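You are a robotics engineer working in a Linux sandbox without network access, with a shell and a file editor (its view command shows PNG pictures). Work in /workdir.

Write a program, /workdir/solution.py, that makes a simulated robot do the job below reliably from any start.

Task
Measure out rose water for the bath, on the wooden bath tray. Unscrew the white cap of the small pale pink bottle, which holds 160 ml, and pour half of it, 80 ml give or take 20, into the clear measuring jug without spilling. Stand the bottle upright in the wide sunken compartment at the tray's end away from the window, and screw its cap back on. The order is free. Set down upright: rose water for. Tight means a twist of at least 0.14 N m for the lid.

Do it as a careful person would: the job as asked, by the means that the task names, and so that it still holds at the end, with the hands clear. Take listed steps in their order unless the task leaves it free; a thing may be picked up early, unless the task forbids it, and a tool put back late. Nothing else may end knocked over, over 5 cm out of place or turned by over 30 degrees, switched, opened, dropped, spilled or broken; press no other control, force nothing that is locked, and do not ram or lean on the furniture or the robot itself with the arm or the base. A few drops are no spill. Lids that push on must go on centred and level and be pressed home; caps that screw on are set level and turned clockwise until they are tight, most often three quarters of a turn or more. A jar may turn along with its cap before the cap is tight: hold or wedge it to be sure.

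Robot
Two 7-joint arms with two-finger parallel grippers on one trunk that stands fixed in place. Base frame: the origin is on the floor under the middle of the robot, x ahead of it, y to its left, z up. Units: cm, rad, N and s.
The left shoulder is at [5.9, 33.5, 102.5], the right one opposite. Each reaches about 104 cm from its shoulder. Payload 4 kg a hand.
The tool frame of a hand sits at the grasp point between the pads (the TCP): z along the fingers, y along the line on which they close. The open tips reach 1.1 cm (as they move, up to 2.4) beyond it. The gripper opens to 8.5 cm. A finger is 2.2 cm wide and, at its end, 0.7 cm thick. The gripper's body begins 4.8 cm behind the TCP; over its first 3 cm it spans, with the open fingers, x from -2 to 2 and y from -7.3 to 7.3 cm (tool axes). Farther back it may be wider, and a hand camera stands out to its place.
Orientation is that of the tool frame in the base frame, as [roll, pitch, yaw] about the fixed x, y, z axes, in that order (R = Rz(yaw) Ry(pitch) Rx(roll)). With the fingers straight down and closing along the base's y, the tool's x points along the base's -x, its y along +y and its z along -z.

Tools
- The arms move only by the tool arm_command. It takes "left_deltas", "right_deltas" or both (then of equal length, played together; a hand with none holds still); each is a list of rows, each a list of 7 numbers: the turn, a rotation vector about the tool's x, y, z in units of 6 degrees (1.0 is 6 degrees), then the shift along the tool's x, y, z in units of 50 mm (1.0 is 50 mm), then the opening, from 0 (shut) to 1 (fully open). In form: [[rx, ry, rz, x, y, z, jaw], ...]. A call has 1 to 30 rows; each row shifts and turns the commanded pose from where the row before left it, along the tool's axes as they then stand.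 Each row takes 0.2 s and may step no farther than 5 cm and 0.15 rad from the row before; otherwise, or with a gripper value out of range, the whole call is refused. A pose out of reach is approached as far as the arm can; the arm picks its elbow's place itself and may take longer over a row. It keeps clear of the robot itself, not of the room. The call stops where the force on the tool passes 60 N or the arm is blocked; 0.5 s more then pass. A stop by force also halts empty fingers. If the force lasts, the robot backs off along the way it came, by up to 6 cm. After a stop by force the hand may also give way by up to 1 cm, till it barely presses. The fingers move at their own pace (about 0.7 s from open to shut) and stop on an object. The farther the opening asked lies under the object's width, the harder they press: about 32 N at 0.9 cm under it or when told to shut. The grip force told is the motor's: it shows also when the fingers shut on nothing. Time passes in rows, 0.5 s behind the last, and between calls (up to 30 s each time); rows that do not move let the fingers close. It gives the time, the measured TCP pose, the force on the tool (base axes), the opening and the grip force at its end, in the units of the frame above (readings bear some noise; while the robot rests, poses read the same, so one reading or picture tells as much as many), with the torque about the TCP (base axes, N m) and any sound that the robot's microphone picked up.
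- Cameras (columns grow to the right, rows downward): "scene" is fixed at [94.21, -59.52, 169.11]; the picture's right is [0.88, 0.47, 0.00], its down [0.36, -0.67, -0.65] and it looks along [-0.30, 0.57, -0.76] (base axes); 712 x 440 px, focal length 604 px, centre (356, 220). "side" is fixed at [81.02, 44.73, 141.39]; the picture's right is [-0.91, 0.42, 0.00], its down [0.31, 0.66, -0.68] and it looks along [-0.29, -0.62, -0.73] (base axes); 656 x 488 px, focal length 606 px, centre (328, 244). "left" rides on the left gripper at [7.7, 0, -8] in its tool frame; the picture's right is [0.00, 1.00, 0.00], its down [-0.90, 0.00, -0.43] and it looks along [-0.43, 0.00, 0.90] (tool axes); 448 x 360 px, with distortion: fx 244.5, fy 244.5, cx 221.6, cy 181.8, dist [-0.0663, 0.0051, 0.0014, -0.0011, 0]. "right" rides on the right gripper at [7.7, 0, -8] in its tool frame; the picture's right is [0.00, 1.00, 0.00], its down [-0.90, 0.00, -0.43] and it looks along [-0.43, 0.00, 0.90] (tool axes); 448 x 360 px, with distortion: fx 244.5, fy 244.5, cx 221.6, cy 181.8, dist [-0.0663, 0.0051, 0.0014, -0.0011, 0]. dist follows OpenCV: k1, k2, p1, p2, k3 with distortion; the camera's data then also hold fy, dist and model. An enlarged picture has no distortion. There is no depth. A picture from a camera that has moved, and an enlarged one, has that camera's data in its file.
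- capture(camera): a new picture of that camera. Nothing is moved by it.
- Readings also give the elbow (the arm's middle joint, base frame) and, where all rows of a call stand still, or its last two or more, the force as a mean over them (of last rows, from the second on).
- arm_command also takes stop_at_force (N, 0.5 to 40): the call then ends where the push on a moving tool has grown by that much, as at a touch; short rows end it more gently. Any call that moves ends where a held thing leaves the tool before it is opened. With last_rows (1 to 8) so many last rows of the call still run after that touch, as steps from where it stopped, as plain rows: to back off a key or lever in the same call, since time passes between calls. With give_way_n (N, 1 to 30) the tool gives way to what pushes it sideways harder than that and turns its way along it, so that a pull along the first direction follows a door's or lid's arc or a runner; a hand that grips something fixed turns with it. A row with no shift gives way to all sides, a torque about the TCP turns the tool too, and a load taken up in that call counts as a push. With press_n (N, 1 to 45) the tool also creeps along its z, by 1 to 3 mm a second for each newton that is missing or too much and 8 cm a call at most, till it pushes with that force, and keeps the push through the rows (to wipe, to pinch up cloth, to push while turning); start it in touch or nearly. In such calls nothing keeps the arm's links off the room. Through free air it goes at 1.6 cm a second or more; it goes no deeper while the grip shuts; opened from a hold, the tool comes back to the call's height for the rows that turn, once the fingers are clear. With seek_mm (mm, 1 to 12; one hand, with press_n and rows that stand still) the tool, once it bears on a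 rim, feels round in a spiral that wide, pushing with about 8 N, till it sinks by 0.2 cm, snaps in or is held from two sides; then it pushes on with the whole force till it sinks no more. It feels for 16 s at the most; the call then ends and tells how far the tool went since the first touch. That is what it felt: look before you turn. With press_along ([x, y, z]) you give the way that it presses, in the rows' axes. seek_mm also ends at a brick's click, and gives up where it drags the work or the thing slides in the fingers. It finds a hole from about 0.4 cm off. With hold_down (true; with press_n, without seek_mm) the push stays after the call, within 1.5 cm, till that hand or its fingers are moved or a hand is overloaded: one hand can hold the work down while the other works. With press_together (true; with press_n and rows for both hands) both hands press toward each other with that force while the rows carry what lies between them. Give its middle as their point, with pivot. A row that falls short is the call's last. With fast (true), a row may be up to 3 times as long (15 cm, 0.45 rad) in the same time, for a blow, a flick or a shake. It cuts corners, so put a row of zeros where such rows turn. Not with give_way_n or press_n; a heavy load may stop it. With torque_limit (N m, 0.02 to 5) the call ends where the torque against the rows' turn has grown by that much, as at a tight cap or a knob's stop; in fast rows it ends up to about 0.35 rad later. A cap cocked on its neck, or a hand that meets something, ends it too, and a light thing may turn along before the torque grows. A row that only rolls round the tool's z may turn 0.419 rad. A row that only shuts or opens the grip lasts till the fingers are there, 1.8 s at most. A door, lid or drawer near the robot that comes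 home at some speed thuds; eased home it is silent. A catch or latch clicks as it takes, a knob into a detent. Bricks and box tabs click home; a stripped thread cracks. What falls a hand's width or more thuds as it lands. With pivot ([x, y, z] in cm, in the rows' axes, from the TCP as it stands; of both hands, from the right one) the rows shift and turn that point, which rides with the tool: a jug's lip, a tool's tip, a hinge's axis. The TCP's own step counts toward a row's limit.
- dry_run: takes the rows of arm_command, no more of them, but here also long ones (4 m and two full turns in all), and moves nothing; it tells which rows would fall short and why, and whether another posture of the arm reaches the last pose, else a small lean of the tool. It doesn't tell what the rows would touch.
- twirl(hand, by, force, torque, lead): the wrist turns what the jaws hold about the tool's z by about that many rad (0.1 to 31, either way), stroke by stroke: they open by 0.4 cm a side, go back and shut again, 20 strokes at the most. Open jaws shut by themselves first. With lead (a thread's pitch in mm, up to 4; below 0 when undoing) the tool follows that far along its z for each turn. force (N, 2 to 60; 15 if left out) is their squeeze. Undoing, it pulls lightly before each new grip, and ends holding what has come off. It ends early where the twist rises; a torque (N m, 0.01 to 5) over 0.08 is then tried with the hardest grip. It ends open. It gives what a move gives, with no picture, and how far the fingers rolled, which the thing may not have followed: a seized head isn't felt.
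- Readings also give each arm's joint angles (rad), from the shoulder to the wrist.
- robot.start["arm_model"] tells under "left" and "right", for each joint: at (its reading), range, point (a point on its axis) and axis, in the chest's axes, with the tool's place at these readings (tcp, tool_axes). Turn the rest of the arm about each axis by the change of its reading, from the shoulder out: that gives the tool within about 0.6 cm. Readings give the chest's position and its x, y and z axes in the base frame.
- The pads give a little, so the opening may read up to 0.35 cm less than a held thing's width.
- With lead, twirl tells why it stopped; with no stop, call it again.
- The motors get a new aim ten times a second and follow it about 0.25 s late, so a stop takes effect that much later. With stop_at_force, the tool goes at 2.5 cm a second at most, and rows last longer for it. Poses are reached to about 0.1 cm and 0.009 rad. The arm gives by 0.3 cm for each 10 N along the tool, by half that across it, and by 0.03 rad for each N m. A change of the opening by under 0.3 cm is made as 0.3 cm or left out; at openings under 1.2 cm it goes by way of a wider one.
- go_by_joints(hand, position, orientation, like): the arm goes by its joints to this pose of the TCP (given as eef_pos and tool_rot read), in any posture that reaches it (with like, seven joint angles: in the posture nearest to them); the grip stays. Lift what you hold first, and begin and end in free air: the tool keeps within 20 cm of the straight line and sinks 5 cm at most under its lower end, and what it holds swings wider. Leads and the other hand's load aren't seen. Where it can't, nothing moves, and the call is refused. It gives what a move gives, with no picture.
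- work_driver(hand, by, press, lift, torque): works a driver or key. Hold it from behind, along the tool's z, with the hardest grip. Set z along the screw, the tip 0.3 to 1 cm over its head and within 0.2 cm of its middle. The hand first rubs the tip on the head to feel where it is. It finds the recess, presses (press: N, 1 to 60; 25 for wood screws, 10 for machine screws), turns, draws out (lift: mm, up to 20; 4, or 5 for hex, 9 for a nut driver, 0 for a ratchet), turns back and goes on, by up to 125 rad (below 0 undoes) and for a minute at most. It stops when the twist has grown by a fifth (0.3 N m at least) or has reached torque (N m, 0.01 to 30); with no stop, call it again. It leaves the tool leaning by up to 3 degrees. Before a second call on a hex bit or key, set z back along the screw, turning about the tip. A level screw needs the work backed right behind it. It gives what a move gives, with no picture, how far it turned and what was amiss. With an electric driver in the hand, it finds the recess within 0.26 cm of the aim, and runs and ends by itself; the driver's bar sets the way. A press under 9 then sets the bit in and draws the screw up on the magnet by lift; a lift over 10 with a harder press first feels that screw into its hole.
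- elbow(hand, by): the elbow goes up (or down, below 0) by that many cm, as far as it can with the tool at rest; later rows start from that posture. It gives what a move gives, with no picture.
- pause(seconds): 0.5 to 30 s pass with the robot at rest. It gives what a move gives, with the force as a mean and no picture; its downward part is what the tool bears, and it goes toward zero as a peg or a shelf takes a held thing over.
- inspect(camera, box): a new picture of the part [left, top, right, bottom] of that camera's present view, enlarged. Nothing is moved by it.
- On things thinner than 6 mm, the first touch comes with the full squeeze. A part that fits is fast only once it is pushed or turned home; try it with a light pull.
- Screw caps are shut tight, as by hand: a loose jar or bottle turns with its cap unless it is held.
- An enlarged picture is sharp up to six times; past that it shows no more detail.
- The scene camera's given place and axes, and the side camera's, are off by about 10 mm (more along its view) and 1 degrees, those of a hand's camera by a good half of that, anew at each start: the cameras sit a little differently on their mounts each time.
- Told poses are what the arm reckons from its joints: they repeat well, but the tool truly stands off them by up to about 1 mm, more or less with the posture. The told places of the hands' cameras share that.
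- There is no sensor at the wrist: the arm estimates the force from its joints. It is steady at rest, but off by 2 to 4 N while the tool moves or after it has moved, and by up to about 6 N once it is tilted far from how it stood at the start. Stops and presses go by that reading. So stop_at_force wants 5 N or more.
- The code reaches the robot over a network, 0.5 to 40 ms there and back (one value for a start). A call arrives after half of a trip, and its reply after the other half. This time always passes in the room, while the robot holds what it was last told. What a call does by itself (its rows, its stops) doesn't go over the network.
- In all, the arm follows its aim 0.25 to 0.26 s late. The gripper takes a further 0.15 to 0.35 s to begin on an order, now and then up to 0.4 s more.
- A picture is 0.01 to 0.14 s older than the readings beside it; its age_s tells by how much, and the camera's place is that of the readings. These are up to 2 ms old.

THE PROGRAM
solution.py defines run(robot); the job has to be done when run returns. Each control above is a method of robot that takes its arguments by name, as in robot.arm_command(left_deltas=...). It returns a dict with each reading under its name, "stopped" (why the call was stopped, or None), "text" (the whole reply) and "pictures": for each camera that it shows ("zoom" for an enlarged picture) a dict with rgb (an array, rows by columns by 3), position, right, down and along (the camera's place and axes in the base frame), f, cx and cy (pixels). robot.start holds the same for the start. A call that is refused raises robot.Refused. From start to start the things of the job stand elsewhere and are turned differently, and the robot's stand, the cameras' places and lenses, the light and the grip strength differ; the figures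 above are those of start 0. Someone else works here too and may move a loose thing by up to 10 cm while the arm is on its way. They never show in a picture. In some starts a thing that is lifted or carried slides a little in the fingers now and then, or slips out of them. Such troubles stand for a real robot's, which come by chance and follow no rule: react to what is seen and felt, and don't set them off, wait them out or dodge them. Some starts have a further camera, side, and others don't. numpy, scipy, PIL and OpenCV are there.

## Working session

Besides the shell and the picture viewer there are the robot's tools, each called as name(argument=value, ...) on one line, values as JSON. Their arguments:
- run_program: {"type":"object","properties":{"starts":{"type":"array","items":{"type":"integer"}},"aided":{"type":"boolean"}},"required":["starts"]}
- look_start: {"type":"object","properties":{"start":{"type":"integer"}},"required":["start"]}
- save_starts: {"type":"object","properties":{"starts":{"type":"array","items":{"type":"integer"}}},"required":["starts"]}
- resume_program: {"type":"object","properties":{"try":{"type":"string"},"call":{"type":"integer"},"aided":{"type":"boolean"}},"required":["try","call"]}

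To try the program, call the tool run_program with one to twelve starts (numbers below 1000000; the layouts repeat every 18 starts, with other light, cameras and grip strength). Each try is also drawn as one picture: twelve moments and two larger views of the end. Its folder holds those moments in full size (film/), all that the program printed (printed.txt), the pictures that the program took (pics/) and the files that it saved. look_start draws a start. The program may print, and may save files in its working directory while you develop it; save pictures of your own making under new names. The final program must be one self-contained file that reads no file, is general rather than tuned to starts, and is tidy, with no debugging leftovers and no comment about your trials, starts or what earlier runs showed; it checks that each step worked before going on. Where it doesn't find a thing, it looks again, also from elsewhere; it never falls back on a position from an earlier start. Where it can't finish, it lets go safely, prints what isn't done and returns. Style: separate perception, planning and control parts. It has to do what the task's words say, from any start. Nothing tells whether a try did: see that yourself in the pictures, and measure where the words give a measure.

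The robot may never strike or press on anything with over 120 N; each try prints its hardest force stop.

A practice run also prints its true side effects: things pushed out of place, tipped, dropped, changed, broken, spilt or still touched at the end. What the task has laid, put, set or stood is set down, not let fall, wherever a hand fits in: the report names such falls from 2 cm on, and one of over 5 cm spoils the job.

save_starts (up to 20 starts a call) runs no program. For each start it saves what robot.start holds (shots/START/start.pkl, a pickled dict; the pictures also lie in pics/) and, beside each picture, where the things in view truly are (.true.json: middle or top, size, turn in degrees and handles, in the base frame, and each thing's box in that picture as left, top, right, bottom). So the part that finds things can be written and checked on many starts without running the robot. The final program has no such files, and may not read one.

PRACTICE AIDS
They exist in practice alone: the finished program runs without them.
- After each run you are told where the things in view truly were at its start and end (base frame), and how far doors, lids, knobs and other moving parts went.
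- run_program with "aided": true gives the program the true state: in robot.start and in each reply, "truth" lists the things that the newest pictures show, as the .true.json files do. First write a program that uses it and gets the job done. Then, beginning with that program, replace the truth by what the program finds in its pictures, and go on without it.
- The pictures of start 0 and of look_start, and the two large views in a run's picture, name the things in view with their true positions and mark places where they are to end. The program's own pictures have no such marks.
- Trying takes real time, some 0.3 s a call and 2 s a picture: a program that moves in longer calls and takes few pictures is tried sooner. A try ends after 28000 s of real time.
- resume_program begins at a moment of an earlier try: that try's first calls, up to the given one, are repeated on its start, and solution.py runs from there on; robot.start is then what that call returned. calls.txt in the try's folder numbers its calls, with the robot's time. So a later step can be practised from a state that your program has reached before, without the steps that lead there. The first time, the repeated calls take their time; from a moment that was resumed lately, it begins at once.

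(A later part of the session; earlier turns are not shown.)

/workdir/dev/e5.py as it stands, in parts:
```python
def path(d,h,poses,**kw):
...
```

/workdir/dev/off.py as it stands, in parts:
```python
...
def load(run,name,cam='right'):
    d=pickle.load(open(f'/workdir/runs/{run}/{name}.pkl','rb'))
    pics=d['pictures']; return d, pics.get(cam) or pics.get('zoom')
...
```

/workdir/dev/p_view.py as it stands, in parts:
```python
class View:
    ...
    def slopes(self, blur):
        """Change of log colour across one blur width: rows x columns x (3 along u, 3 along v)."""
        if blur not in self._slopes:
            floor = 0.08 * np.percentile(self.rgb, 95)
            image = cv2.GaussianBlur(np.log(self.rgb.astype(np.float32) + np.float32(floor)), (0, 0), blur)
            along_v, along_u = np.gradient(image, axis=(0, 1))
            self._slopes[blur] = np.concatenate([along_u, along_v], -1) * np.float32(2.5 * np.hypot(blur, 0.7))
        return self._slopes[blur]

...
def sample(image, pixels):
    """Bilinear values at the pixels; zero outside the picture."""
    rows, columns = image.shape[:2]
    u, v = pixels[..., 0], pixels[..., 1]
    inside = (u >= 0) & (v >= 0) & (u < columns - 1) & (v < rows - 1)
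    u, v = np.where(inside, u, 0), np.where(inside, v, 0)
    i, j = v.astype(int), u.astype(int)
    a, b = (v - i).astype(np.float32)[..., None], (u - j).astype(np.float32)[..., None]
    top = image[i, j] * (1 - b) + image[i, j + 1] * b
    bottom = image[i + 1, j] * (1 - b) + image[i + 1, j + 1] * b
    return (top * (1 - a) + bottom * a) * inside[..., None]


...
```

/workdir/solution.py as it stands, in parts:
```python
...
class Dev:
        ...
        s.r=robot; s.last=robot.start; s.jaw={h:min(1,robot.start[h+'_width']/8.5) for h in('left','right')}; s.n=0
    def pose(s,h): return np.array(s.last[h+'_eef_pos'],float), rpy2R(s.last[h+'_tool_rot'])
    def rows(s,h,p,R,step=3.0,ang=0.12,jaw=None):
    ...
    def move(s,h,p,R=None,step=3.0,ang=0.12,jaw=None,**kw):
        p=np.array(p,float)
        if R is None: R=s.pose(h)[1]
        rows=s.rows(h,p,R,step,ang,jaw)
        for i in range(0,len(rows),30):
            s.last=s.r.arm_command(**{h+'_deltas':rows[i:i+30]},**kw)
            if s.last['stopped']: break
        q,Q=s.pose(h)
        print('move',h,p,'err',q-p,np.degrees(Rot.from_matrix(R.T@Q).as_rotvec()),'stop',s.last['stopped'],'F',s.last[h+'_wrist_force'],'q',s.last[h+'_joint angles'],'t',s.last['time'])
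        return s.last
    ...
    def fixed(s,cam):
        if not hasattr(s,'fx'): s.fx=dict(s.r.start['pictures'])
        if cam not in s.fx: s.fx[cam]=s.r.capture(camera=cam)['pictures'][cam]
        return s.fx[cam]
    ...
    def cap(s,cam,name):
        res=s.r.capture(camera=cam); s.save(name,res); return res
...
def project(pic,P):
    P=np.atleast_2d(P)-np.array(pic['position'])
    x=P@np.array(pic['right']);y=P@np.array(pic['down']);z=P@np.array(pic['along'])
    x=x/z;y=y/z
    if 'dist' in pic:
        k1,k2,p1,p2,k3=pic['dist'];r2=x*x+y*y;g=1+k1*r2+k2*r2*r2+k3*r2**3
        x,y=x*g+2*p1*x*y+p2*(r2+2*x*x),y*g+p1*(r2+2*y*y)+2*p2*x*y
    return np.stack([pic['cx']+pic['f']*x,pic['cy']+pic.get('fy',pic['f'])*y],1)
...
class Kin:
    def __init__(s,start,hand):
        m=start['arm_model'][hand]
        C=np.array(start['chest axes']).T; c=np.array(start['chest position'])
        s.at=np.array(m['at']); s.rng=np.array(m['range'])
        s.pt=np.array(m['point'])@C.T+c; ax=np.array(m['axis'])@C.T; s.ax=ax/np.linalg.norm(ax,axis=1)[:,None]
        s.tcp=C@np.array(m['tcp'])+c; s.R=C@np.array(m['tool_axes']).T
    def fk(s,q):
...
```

```bash
mkdir -p /workdir/dev && cd /workdir && cat > dev/sol.py <<'E'
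"""Pours half of the rose water into the measuring jug and stands the closed bottle in the tray's end compartment.

The right hand holds the bottle from the side and the left hand works the cap from above. Things are found by
matching their outlines in the hand cameras' pictures. Units: cm, rad, N and ml; places are in the base frame.
"""

from dataclasses import dataclass

import cv2
import numpy as np
from scipy.optimize import least_squares
from scipy.spatial.transform import Rotation

UP = np.array([0.0, 0.0, 1.0])

# The job
POUR_ML = 80.0
GOOD_ENOUGH_ML = 10.0
CAP_TORQUE = 0.3

# The bottle; heights are counted from its foot
BOTTLE_RADIUS = 2.4
RING_HEIGHT = 13.0
LIP_HEIGHT = 14.8
CAP_HEIGHT = 15.1
BORE_HEIGHTS = (0.3, 9.6, 10.3, 12.6, LIP_HEIGHT)
BORE_RADII = (2.26, 2.26, 2.2, 1.0, 1.0)
BODY_WIDTHS = (4.3, 4.95)
CAP_WIDTHS = (2.3, 3.1)

# The jug and the tray
JUG_HEIGHT = 11.6
JUG_RADIUS = 4.75
BOARD_HEIGHT = 1.8
COMPARTMENT_HALF_LENGTH = 3.6
COMPARTMENT_HALF_WIDTH = 8.5

# The hands
FULL_OPENING = 8.5
CAMERA_PLACE = np.array([7.7, 0.0, -8.0])
CAMERA_SIGHT = np.array([-0.43, 0.0, 0.903])
GRIP_HEIGHT = 7.7
GRIP_PITCH = np.radians(7)
WORK_AZIMUTH = np.radians(30)
BODY_OPENING = 6.6
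CAP_OPENING = 4.8


class Unfinished(Exception):
    """A step failed and could not be put right."""


def unit(vectors):
    return vectors / (np.linalg.norm(vectors, axis=-1, keepdims=True) + 1e-12)


def turn(vector):
    return Rotation.from_rotvec(vector).as_matrix()


def heading(azimuth):
    return np.array([np.cos(azimuth), np.sin(azimuth), 0.0])


def flat(vector):
    return vector * np.array([1.0, 1.0, 0.0])


# ======================================================================================================
# Perception
# ======================================================================================================


class View:
    """One picture with its camera; `mount` corrects the told place (cm and rad, in the camera's axes)."""

    def __init__(self, picture, mount=np.zeros(6)):
        self.rgb = picture["rgb"]
        self.focal = np.array([picture["f"], picture.get("fy", picture["f"])])
        self.centre = np.array([picture["cx"], picture["cy"]]) - 0.5
        self.dist = np.array(picture.get("dist", np.zeros(5)), float)
        self.told_position = np.array(picture["position"], float)
        told = np.column_stack([picture["right"], picture["down"], picture["along"]])
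        self.told_axes = Rotation.from_matrix(told).as_matrix()
        self.remount(mount)
        self._slopes = {}

    def remount(self, mount):
        self.position = self.told_position + self.told_axes @ mount[:3]
        self.axes = self.told_axes @ turn(mount[3:])

    def project(self, points):
        local = (points - self.position) @ self.axes
        depth = np.maximum(local[..., 2], 0.5)
        x, y = local[..., 0] / depth, local[..., 1] / depth
        k1, k2, p1, p2, _ = self.dist
        r2 = np.minimum(x * x + y * y, 2.5)
        gain = 1 + k1 * r2 + k2 * r2 * r2
        bent = np.stack([x * gain + 2 * p1 * x * y + p2 * (r2 + 2 * x * x),
                         y * gain + p1 * (r2 + 2 * y * y) + 2 * p2 * x * y], -1)
        return bent * self.focal + self.centre

    def camera_rays(self, pixels):
        matrix = np.array([[self.focal[0], 0, self.centre[0]], [0, self.focal[1], self.centre[1]], [0, 0, 1]])
        ideal = cv2.undistortPoints(np.asarray(pixels, float).reshape(-1, 1, 2), matrix, self.dist)[:, 0]
        return unit(np.column_stack([ideal, np.ones(len(ideal))]))

    def slopes(self, blur):
        """Change of log colour across one blur width: rows x columns x (3 along u, 3 along v)."""
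        if blur not in self._slopes:
            floor = np.float32(0.08 * np.percentile(self.rgb, 95) + 0.1)
            image = cv2.GaussianBlur(np.log(self.rgb.astype(np.float32) + floor), (0, 0), blur)
            along_v, along_u = np.gradient(image, axis=(0, 1))
            self._slopes[blur] = np.concatenate([along_u, along_v], -1) * np.float32(2.5 * np.hypot(blur, 0.7))
        return self._slopes[blur]

    def edge_support(self, points, tangents, sides, blur, knee):
        """0 to 1 for each outline point. sides: 1 if the line's left is brighter, -1 if darker, 0 if either."""
        pixels = self.project(points)
        ahead = unit(self.project(points + 0.02 * tangents) - pixels).astype(np.float32)
        slopes = sample(self.slopes(blur), pixels)
        across = slopes[..., :3] * ahead[..., 1:] - slopes[..., 3:] * ahead[..., :1]
        along = slopes[..., :3] * ahead[..., :1] + slopes[..., 3:] * ahead[..., 1:]
        step = np.where(sides == 0, np.sqrt((across ** 2).mean(-1)), sides * across.mean(-1))
        step = np.maximum(step - np.sqrt((along ** 2).mean(-1)), 0)
        return step / (step + knee)


def sample(image, pixels):
    """Bilinear values at the pixels; zero outside the picture."""
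    rows, columns = image.shape[:2]
    u, v = pixels[..., 0], pixels[..., 1]
    inside = (u >= 0) & (v >= 0) & (u < columns - 1) & (v < rows - 1)
    u, v = np.where(inside, u, 0), np.where(inside, v, 0)
    i, j = v.astype(int), u.astype(int)
    a, b = (v - i).astype(np.float32)[..., None], (u - j).astype(np.float32)[..., None]
    top = image[i, j] * (1 - b) + image[i, j + 1] * b
    bottom = image[i + 1, j] * (1 - b) + image[i + 1, j + 1] * b
    return (top * (1 - a) + bottom * a) * inside[..., None]


def landmarks(view):
    """Rays to the picture's distinct spots and their descriptors, leaving out the hand's own open fingers."""
    grey = cv2.cvtColor(view.rgb, cv2.COLOR_RGB2GRAY).astype(np.float32)
    grey = (255 * np.sqrt(grey / (np.percentile(grey, 99.5) + 1)).clip(0, 1)).astype(np.uint8)
    rows, columns = grey.shape
    mask = np.full(grey.shape, 255, np.uint8)
    finger = np.array([[0, 0.75], [0.245, 0.54], [0.37, 0.6], [0.335, 1], [0, 1]])
    for corners in (finger, finger * [-1, 1] + [1, 0]):
        cv2.fillPoly(mask, [np.int32(corners * [columns, rows])], 0)
    mask[int(0.93 * rows):] = 0
    detector = cv2.SIFT_create(1500, contrastThreshold=0.012, enable_precise_upscale=True)
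    spots, descriptors = detector.detectAndCompute(grey, mask)
    if len(spots) < 2:
        return None
    rays = view.camera_rays([spot.pt for spot in spots])
    return rays, np.sqrt(descriptors / descriptors.sum(1, keepdims=True))


def ray_gap(first, second, first_rays, second_rays):
    """The angle by which each pair of rays from two views misses each other."""
    baseline = second.position - first.position
    second_rays = second_rays @ second.axes.T
    first_normals, second_normals = np.cross(baseline, first_rays @ first.axes.T), np.cross(baseline, second_rays)
    size = np.sqrt((first_normals ** 2).sum(1) + (second_normals ** 2).sum(1)) + 1e-9
    return (first_normals * second_rays).sum(1) / size


def calibrate_mount(views):
    """How a hand camera truly sits on its mount: rays to the same spots must meet. Corrects the views too."""
    seen = [(view, *marks) for view in views if (marks := landmarks(view))]
    pairs = []
    for index, (first, first_rays, first_marks) in enumerate(seen):
        for second, second_rays, second_marks in seen[:index]:
            likeness = first_marks @ second_marks.T
            partner = likeness.argmax(1)
            unlike = np.sqrt(np.maximum(2 - 2 * np.partition(likeness, -2, axis=1)[:, -2:], 0))
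            good = (likeness.argmax(0)[partner] == np.arange(len(partner))) & (unlike[:, 1] < 0.85 * unlike[:, 0])
            good &= np.abs(ray_gap(first, second, first_rays, second_rays[partner])) < 0.06
            pairs.append((first, second, first_rays[good], second_rays[partner[good]]))
    spread = np.array([1, 1, 1, 0.02, 0.02, 0.02])

    def residuals(mount, noise):
        for view in views:
            view.remount(mount)
        gaps = np.concatenate([ray_gap(*pair) for pair in pairs] + [np.zeros(1)]) / noise
        return np.concatenate([np.sign(gaps) * np.sqrt(np.log1p(gaps ** 2)), mount / spread])

    mount = np.zeros(6)
    for noise in (0.02, 0.008, 0.003, 0.0015):
        mount = least_squares(residuals, mount, args=(noise,), x_scale=spread).x
    for view in views:
        view.remount(mount)
    return mount


@dataclass
class RoundOutline:
    """The outline of an upright round thing; a guess is the point of its axis at height 0.

    arcs: (height, radius, first and last degree from the side that faces the eye, points, side)
    walls: (lower height and radius, upper height and radius, points, side)
    knee: the step in log brightness that counts as half an edge
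    enough: the support from which the thing counts as seen
    """

    arcs: list
    walls: list
    knee: float
    enough: float

    def __call__(self, guesses, eye):
        sight = eye - guesses
        distance = np.linalg.norm(sight[:, :2], axis=1, keepdims=True) + 1e-6
        front = (flat(sight) / distance)[:, None]
        flank = np.cross(UP, front)
        points, tangents, sides = [], [], []

        def add(height, radius, angle, forward, rise, spread, side):
            outward = np.cos(angle)[..., None] * front + np.sin(angle)[..., None] * flank
            points.append(guesses[:, None] + height[..., None] * UP + radius[..., None] * outward)
            tangents.append(forward * np.cross(UP, outward) + rise * UP + spread * outward)
            sides.append(np.full(len(height), side))

        for height, radius, first, last, count, side in self.arcs:
            angle = np.radians(spaced(first, last, count))
            add(np.full(count, height), np.full(count, radius), angle[None], 1, 0, 0, side)
        for (low, low_radius), (high, high_radius), count, side in self.walls:
            flare = (high_radius - low_radius) / (high - low)
            height, radius = spaced(low, high, count), spaced(low_radius, high_radius, count)
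            angle = np.arccos(np.clip((radius + flare * (sight[:, 2:] - height)) / distance, -1, 1))
            for sense in (1, -1):
                add(height, radius, sense * angle, 0, sense, sense * flare, side)
        return np.concatenate(points, 1), np.concatenate(tangents, 1), np.concatenate(sides)


@dataclass
class StraightOutline:
    """The outline of a level thing with straight edges; a guess is its origin and its yaw.

    edges: (degrees that it faces, distance from the origin, first and last cm along it, points, side,
            its height as seen from within, and as seen from without)
    """

    edges: list
    knee: float
    enough: float

    def __call__(self, guesses, eye):
        points, tangents, sides = [], [], []
        for facing, distance, first, last, count, side, from_within, from_without in self.edges:
            yaw = guesses[:, 3] + np.radians(facing)
            outward = np.column_stack([np.cos(yaw), np.sin(yaw), np.zeros(len(yaw))])
            forward = np.cross(UP, outward)[:, None]
            middle = guesses[:, :3] + distance * outward
            outside = ((eye - middle) * outward).sum(1, keepdims=True) > 0
            middle = middle + UP * np.where(outside, from_without, from_within)
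            points.append(middle[:, None] + spaced(first, last, count)[:, None] * forward)
            tangents.append(np.repeat(forward, count, 1))
            sides.append(np.full(count, side))
        return np.concatenate(points, 1), np.concatenate(tangents, 1), np.concatenate(sides)


# The tray's origin is the middle of the compartment's floor; the jug's is its foot; the cap's is its top.
TRAY_RIM = [(-90, 11.45, -8.5, 20, 16, -1, 2.5, -1), (90, 11.45, -20, 8.5, 16, -1, 2.5, -1),
            (180, 8.7, -11.4, 11.4, 16, -1, 2.5, -1)]
TRAY_BARS = [(180, 7.55, -10, 10, 10, -1, 2.5, 2.5), (180, 5.2, -9, 9, 10, 1, 2.5, 2.5),
             (180, 4.1, -9, 9, 10, -1, 2.5, 2.5)]
TRAY_AFAR = StraightOutline(TRAY_RIM, knee=0.4, enough=0.42)
TRAY = StraightOutline(TRAY_RIM + TRAY_BARS, knee=0.3, enough=0.38)
JUG = RoundOutline([(JUG_HEIGHT, JUG_RADIUS, 0, 360, 32, 0), (0.2, 3.8, -80, 80, 12, 1)],
                   [((0.5, 3.85), (11.4, JUG_RADIUS), 10, 0)], knee=0.15, enough=0.42)
CAP_AFAR = RoundOutline([(0, 1.38, 90, 270, 14, 1), (-1.6, 1.4, -80, 80, 10, 1)],
                        [((-1.5, 1.4), (-0.1, 1.4), 2, 1)], knee=0.25, enough=0.48)
CAP = RoundOutline([(-0.03, 1.35, 95, 265, 16, 0), (-1.6, 1.36, -80, 80, 14, 0)],
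                   [((-1.5, 1.38), (-0.15, 1.38), 8, 0)], knee=0.15, enough=0.48)
RING = RoundOutline([(-0.1, 1.39, -85, 85, 20, 1), (0.05, 1.39, 85, 125, 4, 1), (0.05, 1.39, -125, -85, 4, 1),
                     (0.1, 1.13, -75, 75, 12, -1)], [], knee=0.15, enough=0.42)


def spaced(first, last, count):
    return first + (last - first) * (np.arange(count) + 0.5) / count


def lattice(centre, reach, step):
    """All guesses within `reach` of the centre, `step` apart."""
    lines = [middle + gap * np.arange(-round(half / gap), round(half / gap) + 1)
             for middle, half, gap in np.broadcast(centre, reach, step)]
    return np.stack(np.meshgrid(*lines, indexing="ij"), -1).reshape(-1, len(lines))


def support(views, outline, guesses, blur):
    """The mean edge support of each guess over all views."""
    scores = np.zeros(len(guesses))
    for first in range(0, len(guesses), 1500):
        part = slice(first, first + 1500)
        for view in views:
            scores[part] += view.edge_support(*outline(guesses[part], view.position), blur, outline.knee).mean(1)
    return scores / len(views)


def climb(score, guess, step):
    """Climbs from a guess to the nearest summit of the score."""
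    moves = lattice(np.zeros(len(step)), 1, 1)
    best = score(guess[None])[0]
    for size in (1, 0.5, 0.25, 0.125):
        for _ in range(8):
            guesses = guess + size * moves * step
            scores = score(guesses)
            if scores.max() <= best + 1e-7:
                break
            guess, best = guesses[scores.argmax()], scores.max()
    return guess, best


def search(views, outline, centre, reach, step, blurs=(2, 1), axes=None):
    """The best supported place of an outline near `centre`, or None. `reach` and `step` go along `axes`."""
    step = np.asarray(step, float)
    axes = np.eye(len(step)) if axes is None else axes
    offsets = lattice(np.zeros(len(step)), reach, step)
    scores = support(views, outline, centre + offsets @ axes.T, blurs[0])
    summits = []
    for _ in range(6):
        offset = offsets[scores.argmax()]
        scores[(np.abs(offsets - offset) < 2.5 * step).all(1)] = -1
        for stage, blur in enumerate(blurs, 1):
            offset, score = climb(lambda tried: support(views, outline, centre + tried @ axes.T, blur),
                                  offset, step / 2 ** stage)
        summits.append((score, centre + axes @ offset))
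    score, place = max(summits, key=lambda summit: summit[0])
    return place if score >= outline.enough else None


@dataclass
class Tray:
    """The tray's end compartment: the middle of its floor, and the way that the tray runs."""

    centre: np.ndarray
    yaw: float

    def point(self, along, across, height=0.0):
        return self.centre + turn(self.yaw * UP) @ np.array([along, across, height])

    def local(self, point):
        return (point - self.centre) @ turn(self.yaw * UP)

    def sunken_at(self, point):
        along, across, _ = np.abs(self.local(point))
        return along < COMPARTMENT_HALF_LENGTH - 1.2 and across < COMPARTMENT_HALF_WIDTH - 1.2

    def floor_under(self, point):
        return self.centre[2] + (0 if abs(self.local(point)[0]) < COMPARTMENT_HALF_LENGTH else BOARD_HEIGHT)


def find_tray_afar(views):
    """The tray's near end, roughly, anywhere within the arms' reach ahead of the robot."""
    found = search(views, TRAY_AFAR, np.array([66.0, 0, 57, 0]), [24, 24, 3, 0.24], [1.5, 1.5, 3, 0.08], (4, 2))
    return None if found is None else Tray(found[:3], found[3])


def find_tray(views, rough):
    found = search(views, TRAY, np.append(rough.centre, rough.yaw), [3, 2.1, 3, 0.06], [0.5, 0.7, 1, 0.03])
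    return None if found is None else Tray(found[:3], found[3])


def find_jug(views, tray):
    """The foot of the jug, anywhere on the tray's near part."""
    return search(views, JUG, tray.point(12, 0, BOARD_HEIGHT), [18, 12, 0], [0.6, 0.6, 0.3], axes=turn(tray.yaw * UP))


def find_closed_bottle(views, tray):
    """The foot of the closed bottle, anywhere on the tray's near part."""
    centre = tray.point(10, 0, CAP_HEIGHT + BOARD_HEIGHT - 0.9)
    top = search(views, CAP_AFAR, centre, [18, 12, 0.9], [0.5, 0.5, 0.9], axes=turn(tray.yaw * UP))
    return None if top is None else top - CAP_HEIGHT * UP


def find_close_by(view, outline, expected, reach):
    """A small thing in one close view. reach: across the line of sight, upward of it and along it."""
    sight = expected - view.position
    distance = np.linalg.norm(sight)
    across = unit(np.cross(sight, UP))
    axes = np.column_stack([across, np.cross(across, sight / distance), sight / distance])
    pixel = distance / view.focal[0]
    return search([view], outline, expected, reach, [3 * pixel, 3 * pixel, 2.5 * pixel * distance], (2.5, 1), axes)


def find_level(view, foot):
    """How high the liquid stands in the upright bottle, or None."""
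    return None


# ======================================================================================================
# Planning
# ======================================================================================================


class ArmModel:
    """The kinematics of one arm, used to choose postures and to keep within reach."""

    def __init__(self, start, side):
        model = start["arm_model"][side]
        chest_axes, chest = np.array(start["chest axes"]).T, np.array(start["chest position"])
        self.rest, self.ranges = np.array(model["at"]), np.array(model["range"])
        self.points = np.array(model["point"]) @ chest_axes.T + chest
        self.pivots = unit(np.array(model["axis"]) @ chest_axes.T)
        self.tcp = chest_axes @ np.array(model["tcp"]) + chest
        self.tool_axes = chest_axes @ np.array(model["tool_axes"]).T
        self.shoulder, elbow, wrist = self.points[[1, 3, 5]]
        self.span = np.linalg.norm(elbow - self.shoulder) + np.linalg.norm(wrist - elbow)
        self.hand_length = np.linalg.norm(self.tcp - wrist)

    def forward(self, joints):
        """The tool's position and axes, and each joint's point and axis."""
        axes, shift, points, pivots = np.eye(3), np.zeros(3), [], []
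        for point, pivot, angle in zip(self.points, self.pivots, joints - self.rest):
            points.append(axes @ point + shift)
            pivots.append(axes @ pivot)
            axes = axes @ turn(pivot * angle)
            shift = points[-1] - axes @ point
        return axes @ self.tcp + shift, axes @ self.tool_axes, np.array(points), np.array(pivots)

    def posture(self, position, axes, seed):
        """Joint angles for a pose, near the seed and with the elbow high in front of the shoulder."""
        elbow = self.shoulder + [24, 0, 38]
        joints = np.array(seed, float)
        for _ in range(120):
            tcp, tool_axes, points, pivots = self.forward(joints)
            error = np.append((position - tcp) / 30, Rotation.from_matrix(axes @ tool_axes.T).as_rotvec())
            jacobian = np.vstack([np.cross(pivots, tcp - points).T / 30, pivots.T])
            lifting = np.append(np.cross(pivots[:3], points[3] - points[:3]) @ (elbow - points[3]) / 900, np.zeros(4))
            change = jacobian.T @ np.linalg.solve(jacobian @ jacobian.T + 1e-4 * np.eye(6), error)
            change += 0.3 * (lifting - np.linalg.pinv(jacobian) @ jacobian @ lifting)
            joints = np.clip(joints + change / max(1, 5 * np.abs(change).max()), *self.ranges.T)
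        return joints

    def slack(self, position, fingers):
        """How much farther the wrist could reach with the TCP here and the fingers pointing that way."""
        return self.span - np.linalg.norm(position - self.hand_length * fingers - self.shoulder)


def side_axes(azimuth, pitch=GRIP_PITCH):
    """Tool axes with the fingers along the azimuth, dipped by the pitch, and the camera on top."""
    fingers = np.cos(pitch) * heading(azimuth) - np.sin(pitch) * UP
    closing = heading(azimuth - np.pi / 2)
    return np.column_stack([np.cross(closing, fingers), closing, fingers])


def down_axes(azimuth):
    """Tool axes with the fingers straight down and the camera toward the azimuth."""
    return side_axes(azimuth, np.pi / 2)


def tipping(direction, angle):
    """The turn that tips an upright thing toward a level direction."""
    return turn(angle * np.cross(UP, direction))


def aimed(axes, target, distance):
    """The pose with these axes from which the hand's camera looks at the target."""
    return target - axes @ (distance * CAMERA_SIGHT + CAMERA_PLACE), axes


def survey_poses(tray):
    """Views of the tray's near end for the right hand, from well-spread sides, ending low and level."""
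    camera_dip = np.arctan2(-CAMERA_SIGHT[0], CAMERA_SIGHT[2])
    return [aimed(side_axes(tray.yaw + np.radians(azimuth), np.radians(dip) - camera_dip), tray.point(9, -2, 3), far)
            for azimuth, dip, far in ((0, 88, 40), (70, 80, 38), (45, 62, 38), (5, 58, 36), (28, 42, 35))]


def jug_watch_pose(jug, azimuth):
    """Where the left hand waits with the cap: clear of the pour, its camera on the jug."""
    axes = tipping(heading(azimuth), -np.radians(20)) @ down_axes(azimuth + np.pi)
    return aimed(axes, jug + 0.5 * JUG_HEIGHT * UP, 42)


def jug_clearance(places, azimuths, opening, jug):
    """The gap between the jug and the bottle with the right hand round it, for each place and azimuth."""
    pad = opening / 2
    flank = np.array([(1.6, pad + 0.8), (-1, pad + 1.3), (-3, pad + 2.4), (-5, 7.3), (-8, 7.3), (-14, 4.5)])
    hand = np.vstack([flank, flank * [1, -1]])
    to_jug = (jug - places)[..., :2]
    ahead = to_jug[..., 0] * np.cos(azimuths) + to_jug[..., 1] * np.sin(azimuths)
    aside = to_jug[..., 1] * np.cos(azimuths) - to_jug[..., 0] * np.sin(azimuths)
    to_hand = np.hypot(ahead[..., None] - hand[:, 0], aside[..., None] - hand[:, 1]).min(-1)
    return np.minimum(to_hand, np.hypot(ahead, aside) - BOTTLE_RADIUS) - JUG_RADIUS


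def grasp_azimuth(foot, jug):
    """The way to come at the bottle: clear of the jug, and else as near to the working azimuth as can be."""
    def cost(azimuth):
        run_in = foot - np.arange(0, 13)[:, None] * heading(azimuth)
        return 2 * abs(azimuth - WORK_AZIMUTH) - min(jug_clearance(run_in, azimuth, BODY_OPENING, jug).min(), 1.5)

    return min(np.radians(np.arange(5, 51, 5)), key=cost)


def carry_route(start, azimuth, end, tray, jug):
    """Places and azimuths that take the bottle round the jug; None where there is no room beside it."""
    share = np.linspace(0, 1, 9)
    azimuths = np.append(np.full(len(share), azimuth), azimuth + share * (WORK_AZIMUTH - azimuth))

    def through(corner):
        return np.vstack([start + share[:, None] * (corner - start), corner + share[:, None] * (end - corner)])

    def clearance(places):
        return jug_clearance(places, azimuths, 2 * BOTTLE_RADIUS, jug)

    def cost(places):
        length = np.linalg.norm(np.diff(places, axis=0), axis=1).sum()
        return length + 5 * (np.maximum(3 - clearance(places), 0) ** 2).sum()

    corners = [tray.point(along, across) for along in range(-2, 13, 2) for across in range(-8, 9, 2)]
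    places = min((through(corner) for corner in corners), key=cost)
    return list(zip(places, azimuths)) if clearance(places).min() > 0 else None


def standing_spot(tray, jug, left_arm):
    """A place in the compartment that the left hand reaches, and the turn by which the bottle must lean for it."""
    def plan(across):
        spot = tray.point(-0.2, across)
        inward = unit(flat(left_arm.shoulder - spot))
        for angle in np.radians(np.arange(0, 8.1, 0.5)):
            lean = tipping(inward, angle)
            if left_arm.slack(spot + lean[:, 2] * (CAP_HEIGHT + 4), -lean[:, 2]) > 1.3:
                break
        crowding = max(2 - jug_clearance(spot, WORK_AZIMUTH, BODY_OPENING, jug), 0)
        return np.degrees(angle) + 0.05 * abs(across) + 10 * crowding, spot, lean

    return min(map(plan, np.linspace(-5, 5, 11)), key=lambda choice: choice[0])[1:]


def liquid_below(tilt, surface):
    """The ml inside the tilted bottle that lie under a level plane `surface` cm above the middle of its foot."""
    heights = spaced(BORE_HEIGHTS[0], LIP_HEIGHT, 290)
    radii = np.interp(heights, BORE_HEIGHTS, BORE_RADII)
    chord = np.clip((surface - heights * np.cos(tilt)) / (radii * max(np.sin(tilt), 1e-6)), -1, 1)
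    areas = radii ** 2 * (np.pi - np.arccos(chord) + chord * np.sqrt(1 - chord ** 2))
    return areas.sum() * (heights[1] - heights[0])


def pour_tilt(keep):
    """The tilt at which the stream dies down with `keep` ml left, standing a little above the lip."""
    tilts = np.radians(np.arange(100, 55, -0.25))
    kept = [liquid_below(tilt, LIP_HEIGHT * np.cos(tilt) - BORE_RADII[-1] * np.sin(tilt) + 0.3) for tilt in tilts]
    return np.interp(keep, kept, tilts)


def pour_pose(jug, tilt, held_foot, held_axis):
    """The right hand's pose at one tilt of the pour; the bottle's foot and axis are given in the tool's axes."""
    azimuth = np.radians(20)
    toward = heading(azimuth + np.pi / 2)
    upright = side_axes(azimuth, np.arctan2(-held_axis[2], held_axis[0]))
    lip = held_foot + LIP_HEIGHT * held_axis + BORE_RADII[-1] * toward @ upright
    back = np.interp(np.degrees(tilt), [0, 40, 60], [8, 4, 1.8])
    above = np.interp(np.degrees(tilt), [0, 40, 60, 75, 90], [16.3, 11, 7, 4.5, 3])
    axes = tipping(toward, tilt) @ upright
    return jug - back * toward + (JUG_HEIGHT + above) * UP - axes @ lip, axes


# ======================================================================================================
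# Control
# ======================================================================================================


class Hand:
    """One arm with its gripper and camera."""

    def __init__(self, robot, side):
        self.robot, self.side = robot, side
        self.model = ArmModel(robot.start, side)
        self.opening = FULL_OPENING
        self.mount = np.zeros(6)
        self.note(robot.start)

    def note(self, reply):
        self.position = np.array(reply[self.side + "_eef_pos"], float)
        self.axes = Rotation.from_euler("xyz", reply[self.side + "_tool_rot"]).as_matrix()
        self.width = reply[self.side + "_width"]
        self.joints = reply[self.side + "_joint angles"]
        return reply

    def holds(self, widths):
        return self.opening == 0 and widths[0] < self.width < widths[1]

    def follow(self, poses, **options):
        """Passes through the poses, one in each row. Returns why it was stopped, or None."""
        for first in range(0, len(poses), 30):
            position, axes, rows = self.position, self.axes, []
            for next_position, next_axes in poses[first:first + 30]:
                twist = Rotation.from_matrix(axes.T @ next_axes).as_rotvec() / np.radians(6)
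                shift = (next_position - position) @ axes / 5
                rows.append([float(value) for value in (*twist, *shift, self.opening / FULL_OPENING)])
                position, axes = next_position, next_axes
            reply = self.note(self.robot.arm_command(**{self.side + "_deltas": rows}, **options))
            if reply["stopped"]:
                return reply["stopped"]
        return None

    def travel(self, corners, step=2.0, **options):
        """Goes along straight lines from pose to pose. Returns why it was stopped, or None."""
        poses = [(self.position, self.axes)]
        for position, axes in corners:
            start, start_axes = poses[-1]
            twist = Rotation.from_matrix(start_axes.T @ axes).as_rotvec()
            count = int(np.ceil(max(np.linalg.norm(position - start) / step, np.linalg.norm(twist) / 0.12, 1)))
            poses += [(start + share * (position - start), start_axes @ turn(share * twist))
                      for share in np.arange(1, count + 1) / count]
        return self.follow(poses[1:], **options)

    def move(self, position, axes=None, step=2.0):
        """Goes straight to a pose through free air."""
        stopped = self.travel([(position, self.axes if axes is None else axes)], step)
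        if stopped or np.linalg.norm(self.position - position) > 1.0:
            raise Unfinished(f"the {self.side} hand did not get where it was sent ({stopped or 'out of reach'})")

    def swing(self, position, axes, seed):
        """Goes to a pose by the joints, in a posture like the seed with the elbow high."""
        like = self.model.posture(position, axes, seed)
        orientation = Rotation.from_matrix(axes).as_euler("xyz")
        reply = self.note(self.robot.go_by_joints(hand=self.side, position=position.tolist(),
                                                  orientation=orientation.tolist(), like=like.tolist()))
        if reply["stopped"]:
            raise Unfinished(f"the {self.side} arm was stopped on its way ({reply['stopped']})")

    def feel_toward(self, position):
        """Creeps toward a position; True if it touched something on the way."""
        return self.travel([(position, self.axes)], step=0.2, stop_at_force=6) is not None

    def grip(self, opening):
        self.opening = opening
        self.follow([(self.position, self.axes)])

    def twirl(self, **options):
        """Turns what the fingers hold; returns what the robot tells of it."""
        reply = self.note(self.robot.twirl(hand=self.side, **options))
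        self.opening = 0 if self.width < CAP_WIDTHS[1] else CAP_OPENING
        return reply["text"]

    def look(self):
        self.last_view = View(self.robot.capture(camera=self.side)["pictures"][self.side], self.mount)
        return self.last_view

    def zoom(self, point, half_height):
        """An enlarged picture of what lies round a point; it is framed on the picture just taken."""
        view = self.last_view
        size = np.array(view.rgb.shape[1::-1], float)
        half = min(half_height * view.focal[0] / np.linalg.norm(point - view.position), size[1] / 2) * size / size[1]
        middle = np.clip(view.project(point), half, size - half)
        box = [int(value) for value in (*(middle - half), *(middle + half))]
        return View(self.robot.inspect(camera=self.side, box=box)["pictures"]["zoom"], self.mount)

    def find(self, outline, expected, reach, exactly=False):
        """Looks for a small thing near where it is expected; returns its place, or None."""
        found = find_close_by(self.look(), outline, expected, reach)
        if found is not None and exactly:
            distance = np.linalg.norm(found - self.last_view.position)
            found = find_close_by(self.zoom(found, 3.0), outline, found, [0.25, 0.35, 0.08 * distance])
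        return found


# ======================================================================================================
# The job
# ======================================================================================================


class Job:
    """The steps of the job, and what is known of the things on the tray."""

    def __init__(self, robot):
        self.robot = robot
        self.left, self.right = Hand(robot, "left"), Hand(robot, "right")
        self.tray = self.jug = self.spot = self.lean = None
        self.foot = None
        self.held_foot = self.held_axis = None
        self.closed = True
        self.ring_at_opening = self.cap_pose = self.cap_joints = self.cap_seat = None
        self.first_ml = None
        self.undone = ["pouring the rose water", "standing the bottle in the compartment"]

    def do(self):
        self.survey()
        self.take_bottle()
        self.first_ml = self.read_amount()
        self.spot, self.lean = standing_spot(self.tray, self.jug, self.left.model)
        self.stand_at_spot()
        self.unscrew_cap()
        self.measure_out()
        self.screw_cap_on()
        self.let_go()

    # Finding the things

    def survey(self):
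        """Finds the tray, and calibrates the right camera on the way."""
        pictures = self.robot.start["pictures"]
        views = [View(pictures["right"])]
        rough = find_tray_afar(views + [View(pictures["left"])]) or self.look_round_for_tray()
        views += self.survey_views(rough)
        self.right.mount = calibrate_mount(views)
        self.tray = find_tray(views[1:5], rough)
        if self.tray is None:
            self.tray = find_tray(views[1:5], find_tray_afar(views[1:5]) or rough)
        if self.tray is None:
            raise Unfinished("the tray's end compartment was not found")
        self.find_things(views[1:])

    def look_round_for_tray(self):
        for across in (-10, 5, -22):
            self.swing_right(*aimed(side_axes(0, np.radians(60)), np.array([68.0, across, 58]), 50))
            rough = find_tray_afar([self.right.look()])
            if rough:
                return rough
        raise Unfinished("the bath tray was not found")

    def swing_right(self, position, axes):
        self.right.swing(position, axes, [0.2, 1.0, -0.1, 1.5, 0.0, -0.9 - 1.2 * axes[2, 2], 0.1])

    def survey_views(self, tray):
        views = []
        for pose in survey_poses(tray):
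            self.swing_right(*pose)
            views.append(self.right.look())
        return views

    def find_things(self, views=None):
        """Finds the jug and the closed bottle; what isn't in these views is looked for in new ones."""
        for _ in range(3):
            views = views or self.survey_views(self.tray)
            self.jug = find_jug(views[:4], self.tray)
            self.foot = find_closed_bottle(views[:3], self.tray)
            if self.jug is not None and self.foot is not None:
                return
            views = None
        raise Unfinished(f"the {'jug' if self.jug is None else 'bottle'} was not found")

    def sight_bottle(self, expected, reach, exactly=False):
        """The bottle's foot as the right camera sees it now, going by its cap or its neck ring; or None."""
        outline, height = (CAP, CAP_HEIGHT) if self.closed else (RING, RING_HEIGHT)
        found = self.right.find(outline, expected + height * UP, reach, exactly)
        return None if found is None else found - height * UP

    def read_amount(self):
        """The ml in the bottle, which stands upright in the right hand; None if the level can't be seen."""
        self.right.look()
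        level = find_level(self.right.zoom(self.foot + 8 * UP, 5.0), self.foot)
        return None if level is None else liquid_below(0, level)

    # Holding and carrying the bottle

    def take_bottle(self):
        """Closes the right hand round the standing bottle, looking for it anew at each stage of the way in."""
        for _ in range(4):
            axes = side_axes(grasp_azimuth(self.foot, self.jug))
            self.right.opening = BODY_OPENING
            if all(self.close_in(axes, short) for short in (13, 6, 0)) and self.close_on_bottle():
                return
            self.back_off()
            if not self.closed:
                continue
            self.find_things()
        raise Unfinished("the bottle could not be gripped")

    def close_in(self, axes, short):
        self.right.move(self.foot + GRIP_HEIGHT * UP - short * axes[:, 2], axes)
        found = self.sight_bottle(self.foot, [1.5, 1.5, 2.0], exactly=short > 10)
        if found is not None:
            self.foot = found
        return found is not None

    def close_on_bottle(self):
        """Shuts the fingers on the bottle that stands between them, and notes how it sits."""
        self.right.move(self.foot + GRIP_HEIGHT * UP, step=1.0)
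        self.right.grip(0)
        found = self.sight_bottle(self.foot, [0.6, 0.8, 1.0], exactly=True)
        if found is None or not self.right.holds(BODY_WIDTHS):
            return False
        self.foot = found
        self.held_foot = (found - self.right.position) @ self.right.axes
        self.held_axis = UP @ self.right.axes
        return True

    def back_off(self):
        self.right.grip(BODY_OPENING)
        self.right.move(self.right.position - 13 * self.right.axes[:, 2])

    def still_held(self):
        """Checks by camera how the bottle sits in the fingers; False if it has slid far or is gone."""
        expected = self.right.position + self.right.axes @ self.held_foot
        found = self.sight_bottle(expected, [0.6, 1.2, 1.5]) if self.right.holds(BODY_WIDTHS) else None
        if found is None:
            self.foot = self.sight_bottle(expected - 2.5 * UP, [1.5, 3.5, 4.0])
            if self.foot is None:
                self.foot = flat(expected) + self.tray.floor_under(expected) * UP
            return False
        self.foot = found
        self.held_foot = (found - self.right.position) @ self.right.axes
        return abs((found - self.right.position)[2] + GRIP_HEIGHT) < 1.2

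    def set_down(self):
        """Lowers the bottle till it bears, lets it settle upright and grips it afresh."""
        floor = self.tray.floor_under(self.foot)
        if self.right.holds(BODY_WIDTHS):
            landed = self.right.position - (self.foot[2] - floor) * UP
            if self.foot[2] - floor > 1.0:
                self.right.travel([(landed + 0.8 * UP, self.right.axes)], step=1.2)
            if self.right.holds(BODY_WIDTHS):
                self.right.feel_toward(landed - 0.6 * UP)
        self.right.grip(BODY_OPENING)
        self.robot.pause(seconds=1.0)
        standing = flat(self.foot) + floor * UP
        found = self.sight_bottle(standing, [1.5, 1.5, 2.5])
        self.foot = standing if found is None else found
        if found is None or abs((found - self.right.position) @ self.right.axes[:, 1]) > 1.2 or not self.close_on_bottle():
            self.back_off()
            self.take_bottle()

    def lift(self, height):
        """Raises the bottle's foot to a height; True if it has come along."""
        self.right.travel([(self.right.position + (height - self.foot[2]) * UP, self.right.axes)], step=1.0)
        return self.still_held()

    def carry_to_spot(self):
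        """Carries the bottle just above the tray, round the jug, to above its spot."""
        azimuth = np.arctan2(self.right.axes[1, 2], self.right.axes[0, 2])
        route = carry_route(self.foot, azimuth, self.spot, self.tray, self.jug)
        height = self.tray.centre[2] + BOARD_HEIGHT + (2.0 if route else JUG_HEIGHT + 1.5)
        if self.lift(height):
            corners = []
            for place, way in route or [(self.spot, WORK_AZIMUTH)]:
                axes = turn((way - azimuth) * UP) @ self.right.axes
                corners.append((flat(place) + height * UP - axes @ self.held_foot, axes))
            self.right.travel(corners)
            self.still_held()

    def stand_at_spot(self):
        """Stands the bottle at its spot in the compartment; the right hand keeps hold of it."""
        for _ in range(5):
            if self.tray.sunken_at(self.foot) and np.linalg.norm(self.foot - self.spot) < 1.2:
                return
            self.carry_to_spot()
            self.set_down()
        raise Unfinished("the bottle could not be stood in the compartment")

    def lean_bottle(self, lean):
        """Tips the standing bottle from upright by a small turn, on the edge of its foot."""
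        axes = lean @ side_axes(WORK_AZIMUTH, np.arctan2(-self.held_axis[2], self.held_axis[0]))
        foot = self.foot + BOTTLE_RADIUS * np.linalg.norm(lean[:2, 2]) * UP
        self.right.move(foot - axes @ self.held_foot, axes)

    def held_point(self, height):
        return self.right.position + self.right.axes @ (self.held_foot + height * self.held_axis)

    # The cap

    def centre_on_cap(self):
        """The cap's top as the left hand finds it. Two views half a turn apart cancel its camera's error."""
        axis, top = self.lean[:, 2], self.held_point(CAP_HEIGHT)
        axes = self.lean @ down_axes(WORK_AZIMUTH + np.pi)
        self.left.opening = CAP_OPENING + 1
        self.left.move(top + 12 * axis - 3 * unit(flat(top - self.left.model.shoulder)), axes, step=3.0)
        sightings = []
        for roll in (0, -np.pi / 2, -np.pi):
            self.left.move(top + 4 * axis, axes @ turn(roll * UP))
            found = None if roll == -np.pi / 2 else self.left.find(CAP, top, [1.6, 2.0, 2.5], exactly=True)
            if found is not None:
                eye = self.left.last_view.position
                sightings.append(eye + (found - eye) * ((top - eye) @ axis) / ((found - eye) @ axis))
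        if len(sightings) == 2 and np.linalg.norm(np.mean(sightings, 0) - top) < 0.8:
            return np.mean(sightings, 0)
        return top

    def unscrew_cap(self):
        self.lean_bottle(self.lean)
        axis = self.lean[:, 2]
        self.cap_seat = self.right.find(CAP, self.held_point(CAP_HEIGHT), [0.5, 0.5, 1.0], exactly=True)
        self.left.move(self.centre_on_cap() + 0.5 * axis, step=1.0)
        self.left.grip(0)
        if not self.left.holds(CAP_WIDTHS):
            raise Unfinished("the left hand did not get hold of the cap")
        self.undone.append("screwing the cap on tight")
        self.twirl_off()
        self.cap_pose = self.left.position, self.left.axes
        self.left.move(self.left.position + 5 * axis, step=1.0)
        self.closed = False
        self.ring_at_opening = self.right.find(RING, self.held_point(RING_HEIGHT), [0.6, 0.8, 1.0], exactly=True)
        if self.ring_at_opening is None or not self.left.holds(CAP_WIDTHS):
            raise Unfinished("the cap did not come away in the left hand")
        self.left.move(self.cap_waypoint())
        self.cap_joints = self.left.joints
        self.lean_bottle(np.eye(3))

    def twirl_off(self):
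        for _ in range(4):
            if "come off" in self.left.twirl(by=-7.0, force=30, lead=-3, torque=1.5):
                return
        raise Unfinished("the cap would not unscrew")

    def cap_waypoint(self):
        """A point above and beside the bottle, by which the left hand leaves and returns with the cap."""
        position = self.cap_pose[0]
        return position + 15 * UP + np.array([-7.0, 11.0, 0.0])

    def screw_cap_on(self):
        axis = self.lean[:, 2]
        self.lean_bottle(self.lean)
        self.left.swing(self.cap_waypoint(), self.cap_pose[1], self.cap_joints)
        ring = self.right.find(RING, self.held_point(RING_HEIGHT), [0.6, 0.8, 1.0], exactly=True)
        if ring is None or not self.left.holds(CAP_WIDTHS):
            raise Unfinished("the bottle's neck was not seen" if ring is None else "the cap has left the hand")
        seat = self.cap_pose[0] + ring - self.ring_at_opening
        self.left.move(seat + 5 * axis, self.cap_pose[1])
        self.left.move(seat + 2.2 * axis, self.cap_pose[1], step=1.0)
        self.left.feel_toward(seat - 0.2 * axis)
        for _ in range(3):
            if "torque asked for" in self.left.twirl(by=7.0, force=20, lead=3, torque=CAP_TORQUE):
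                break
        self.left.grip(CAP_OPENING)
        self.left.move(self.left.position + 5 * axis, step=1.0)
        self.closed = True
        top = self.right.find(CAP, self.held_point(CAP_HEIGHT), [0.5, 1.5, 1.0], exactly=True)
        print("seat", top - self.cap_seat - (ring - self.ring_at_opening))
        self.left.move(self.cap_waypoint())
        self.lean_bottle(np.eye(3))

    # The pour

    def watch_jug(self):
        """Checks with the left camera that the jug still stands where it was found."""
        found = find_jug([self.left.look()], self.tray)
        print("watch", None if found is None else found - self.jug)

    def measure_out(self):
        self.left.swing(*jug_watch_pose(self.jug, np.radians(-65)), self.left.model.rest)
        self.pour(pour_tilt(80))
        self.stand_at_spot()
        self.read_amount()

    def pour(self, tilt):
        def poses(tilts):
            return [pour_pose(self.jug, value, self.held_foot, self.held_axis) for value in tilts]

        while not self.lift(self.jug[2] + JUG_HEIGHT + 1.5):
            self.set_down()
        above_spot = self.right.position, self.right.axes
        self.right.travel(poses([0]))
        self.watch_jug()
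        self.still_held()
        steep = np.radians(60)
        self.right.follow(poses(np.linspace(0, steep, 16)[1:]) + poses(np.linspace(steep, tilt, 16)[1:]))
        self.right.follow(poses([tilt] * 25))
        self.left.look()
        self.right.follow(poses(np.linspace(tilt, 0, 25)[1:]))
        self.right.travel([above_spot])
        self.still_held()
        self.set_down()

    # The end

    def let_go(self):
        self.back_off()
        print(self.sight_bottle(self.foot, [1.5, 1.5, 2.0], exactly=True))
        self.right.move(self.right.position + 10 * UP)


def run(robot):
    job = Job(robot)
    try:
        job.do()
    except (Unfinished, robot.Refused) as trouble:
        print("Not done:", trouble)
E
cat > dev/spy.py <<'E'


# ---------------------------------------------------------------- development harness (not part of the final file)
import builtins, pickle, time, traceback, sys
np.set_printoptions(precision=2, suppress=True, linewidth=220)
_log = open("log.txt", "w")
def dlog(*a):
    builtins.print(*a, file=_log); _log.flush()
def print(*a):
    dlog("PRINT", *a); builtins.print(*a)
def _truth(reply):
    t = reply.get("truth") or []
    T = {x["name"]: x for x in t}
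    out = ""
    for key, name in (("B", "rose water bottle"), ("L", "lid"), ("J", "measuring jug")):
        if name in T: out += f" {key}{T[name]['centre']}t{T[name]['tilt']}y{T[name]['yaw']:.0f}"
    return out
def _where():
    return ">".join(f.name for f in traceback.extract_stack() if f.filename == __file__ or f.filename.endswith("solution.py") if not f.name.startswith(("_", "<")) and f.name not in ("run", "do", "call", "follow", "traced"))
class Spy:
    def __init__(s, robot):
        s._r = robot; s.n = 0; s.start = robot.start; s.Refused = robot.Refused; s.pic = 0
    def __getattr__(s, name):
        f = getattr(s._r, name)
        def call(**k):
            s.n += 1
            try: r = f(**k)
            except Exception as e:
                dlog(s.n, _where(), name, "REFUSED", e); raise
            side = k.get("hand") or k.get("camera") or ("left" if "left_deltas" in k else "right")
            if name in ("capture", "inspect"):
                pickle.dump({**r, "where": _where(), "side": side, "mount": getattr(_job, side).mount if side in ("left", "right") else None, "foot": _job.foot}, open(f"p{s.n:03d}.pkl", "wb"))
                dlog(s.n, _where(), name, side, _truth(r))
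            else:
                extra = [l for l in r["text"].split("\n") if not l.startswith(("left_", "right_", "chest", "time", "truth"))]
                dlog(s.n, f"t{r['time']}", _where(), side, r[side + "_eef_pos"], "w", r[side + "_width"], "F", r[side + "_wrist_force"], "q", np.round(r[side + "_joint angles"], 2), _truth(r), extra if extra else "")
            return r
        return call
_search = search
def search(views, outline, centre, reach, step, blurs=(2, 1), axes=None):
    name = [k for k, v in globals().items() if v is outline][0]
    enough, outline.enough = outline.enough, -1
    t = time.process_time()
    place = _search(views, outline, centre, reach, step, blurs, axes)
    outline.enough = enough
    score = support(views, outline, place[None], blurs[-1])[0]
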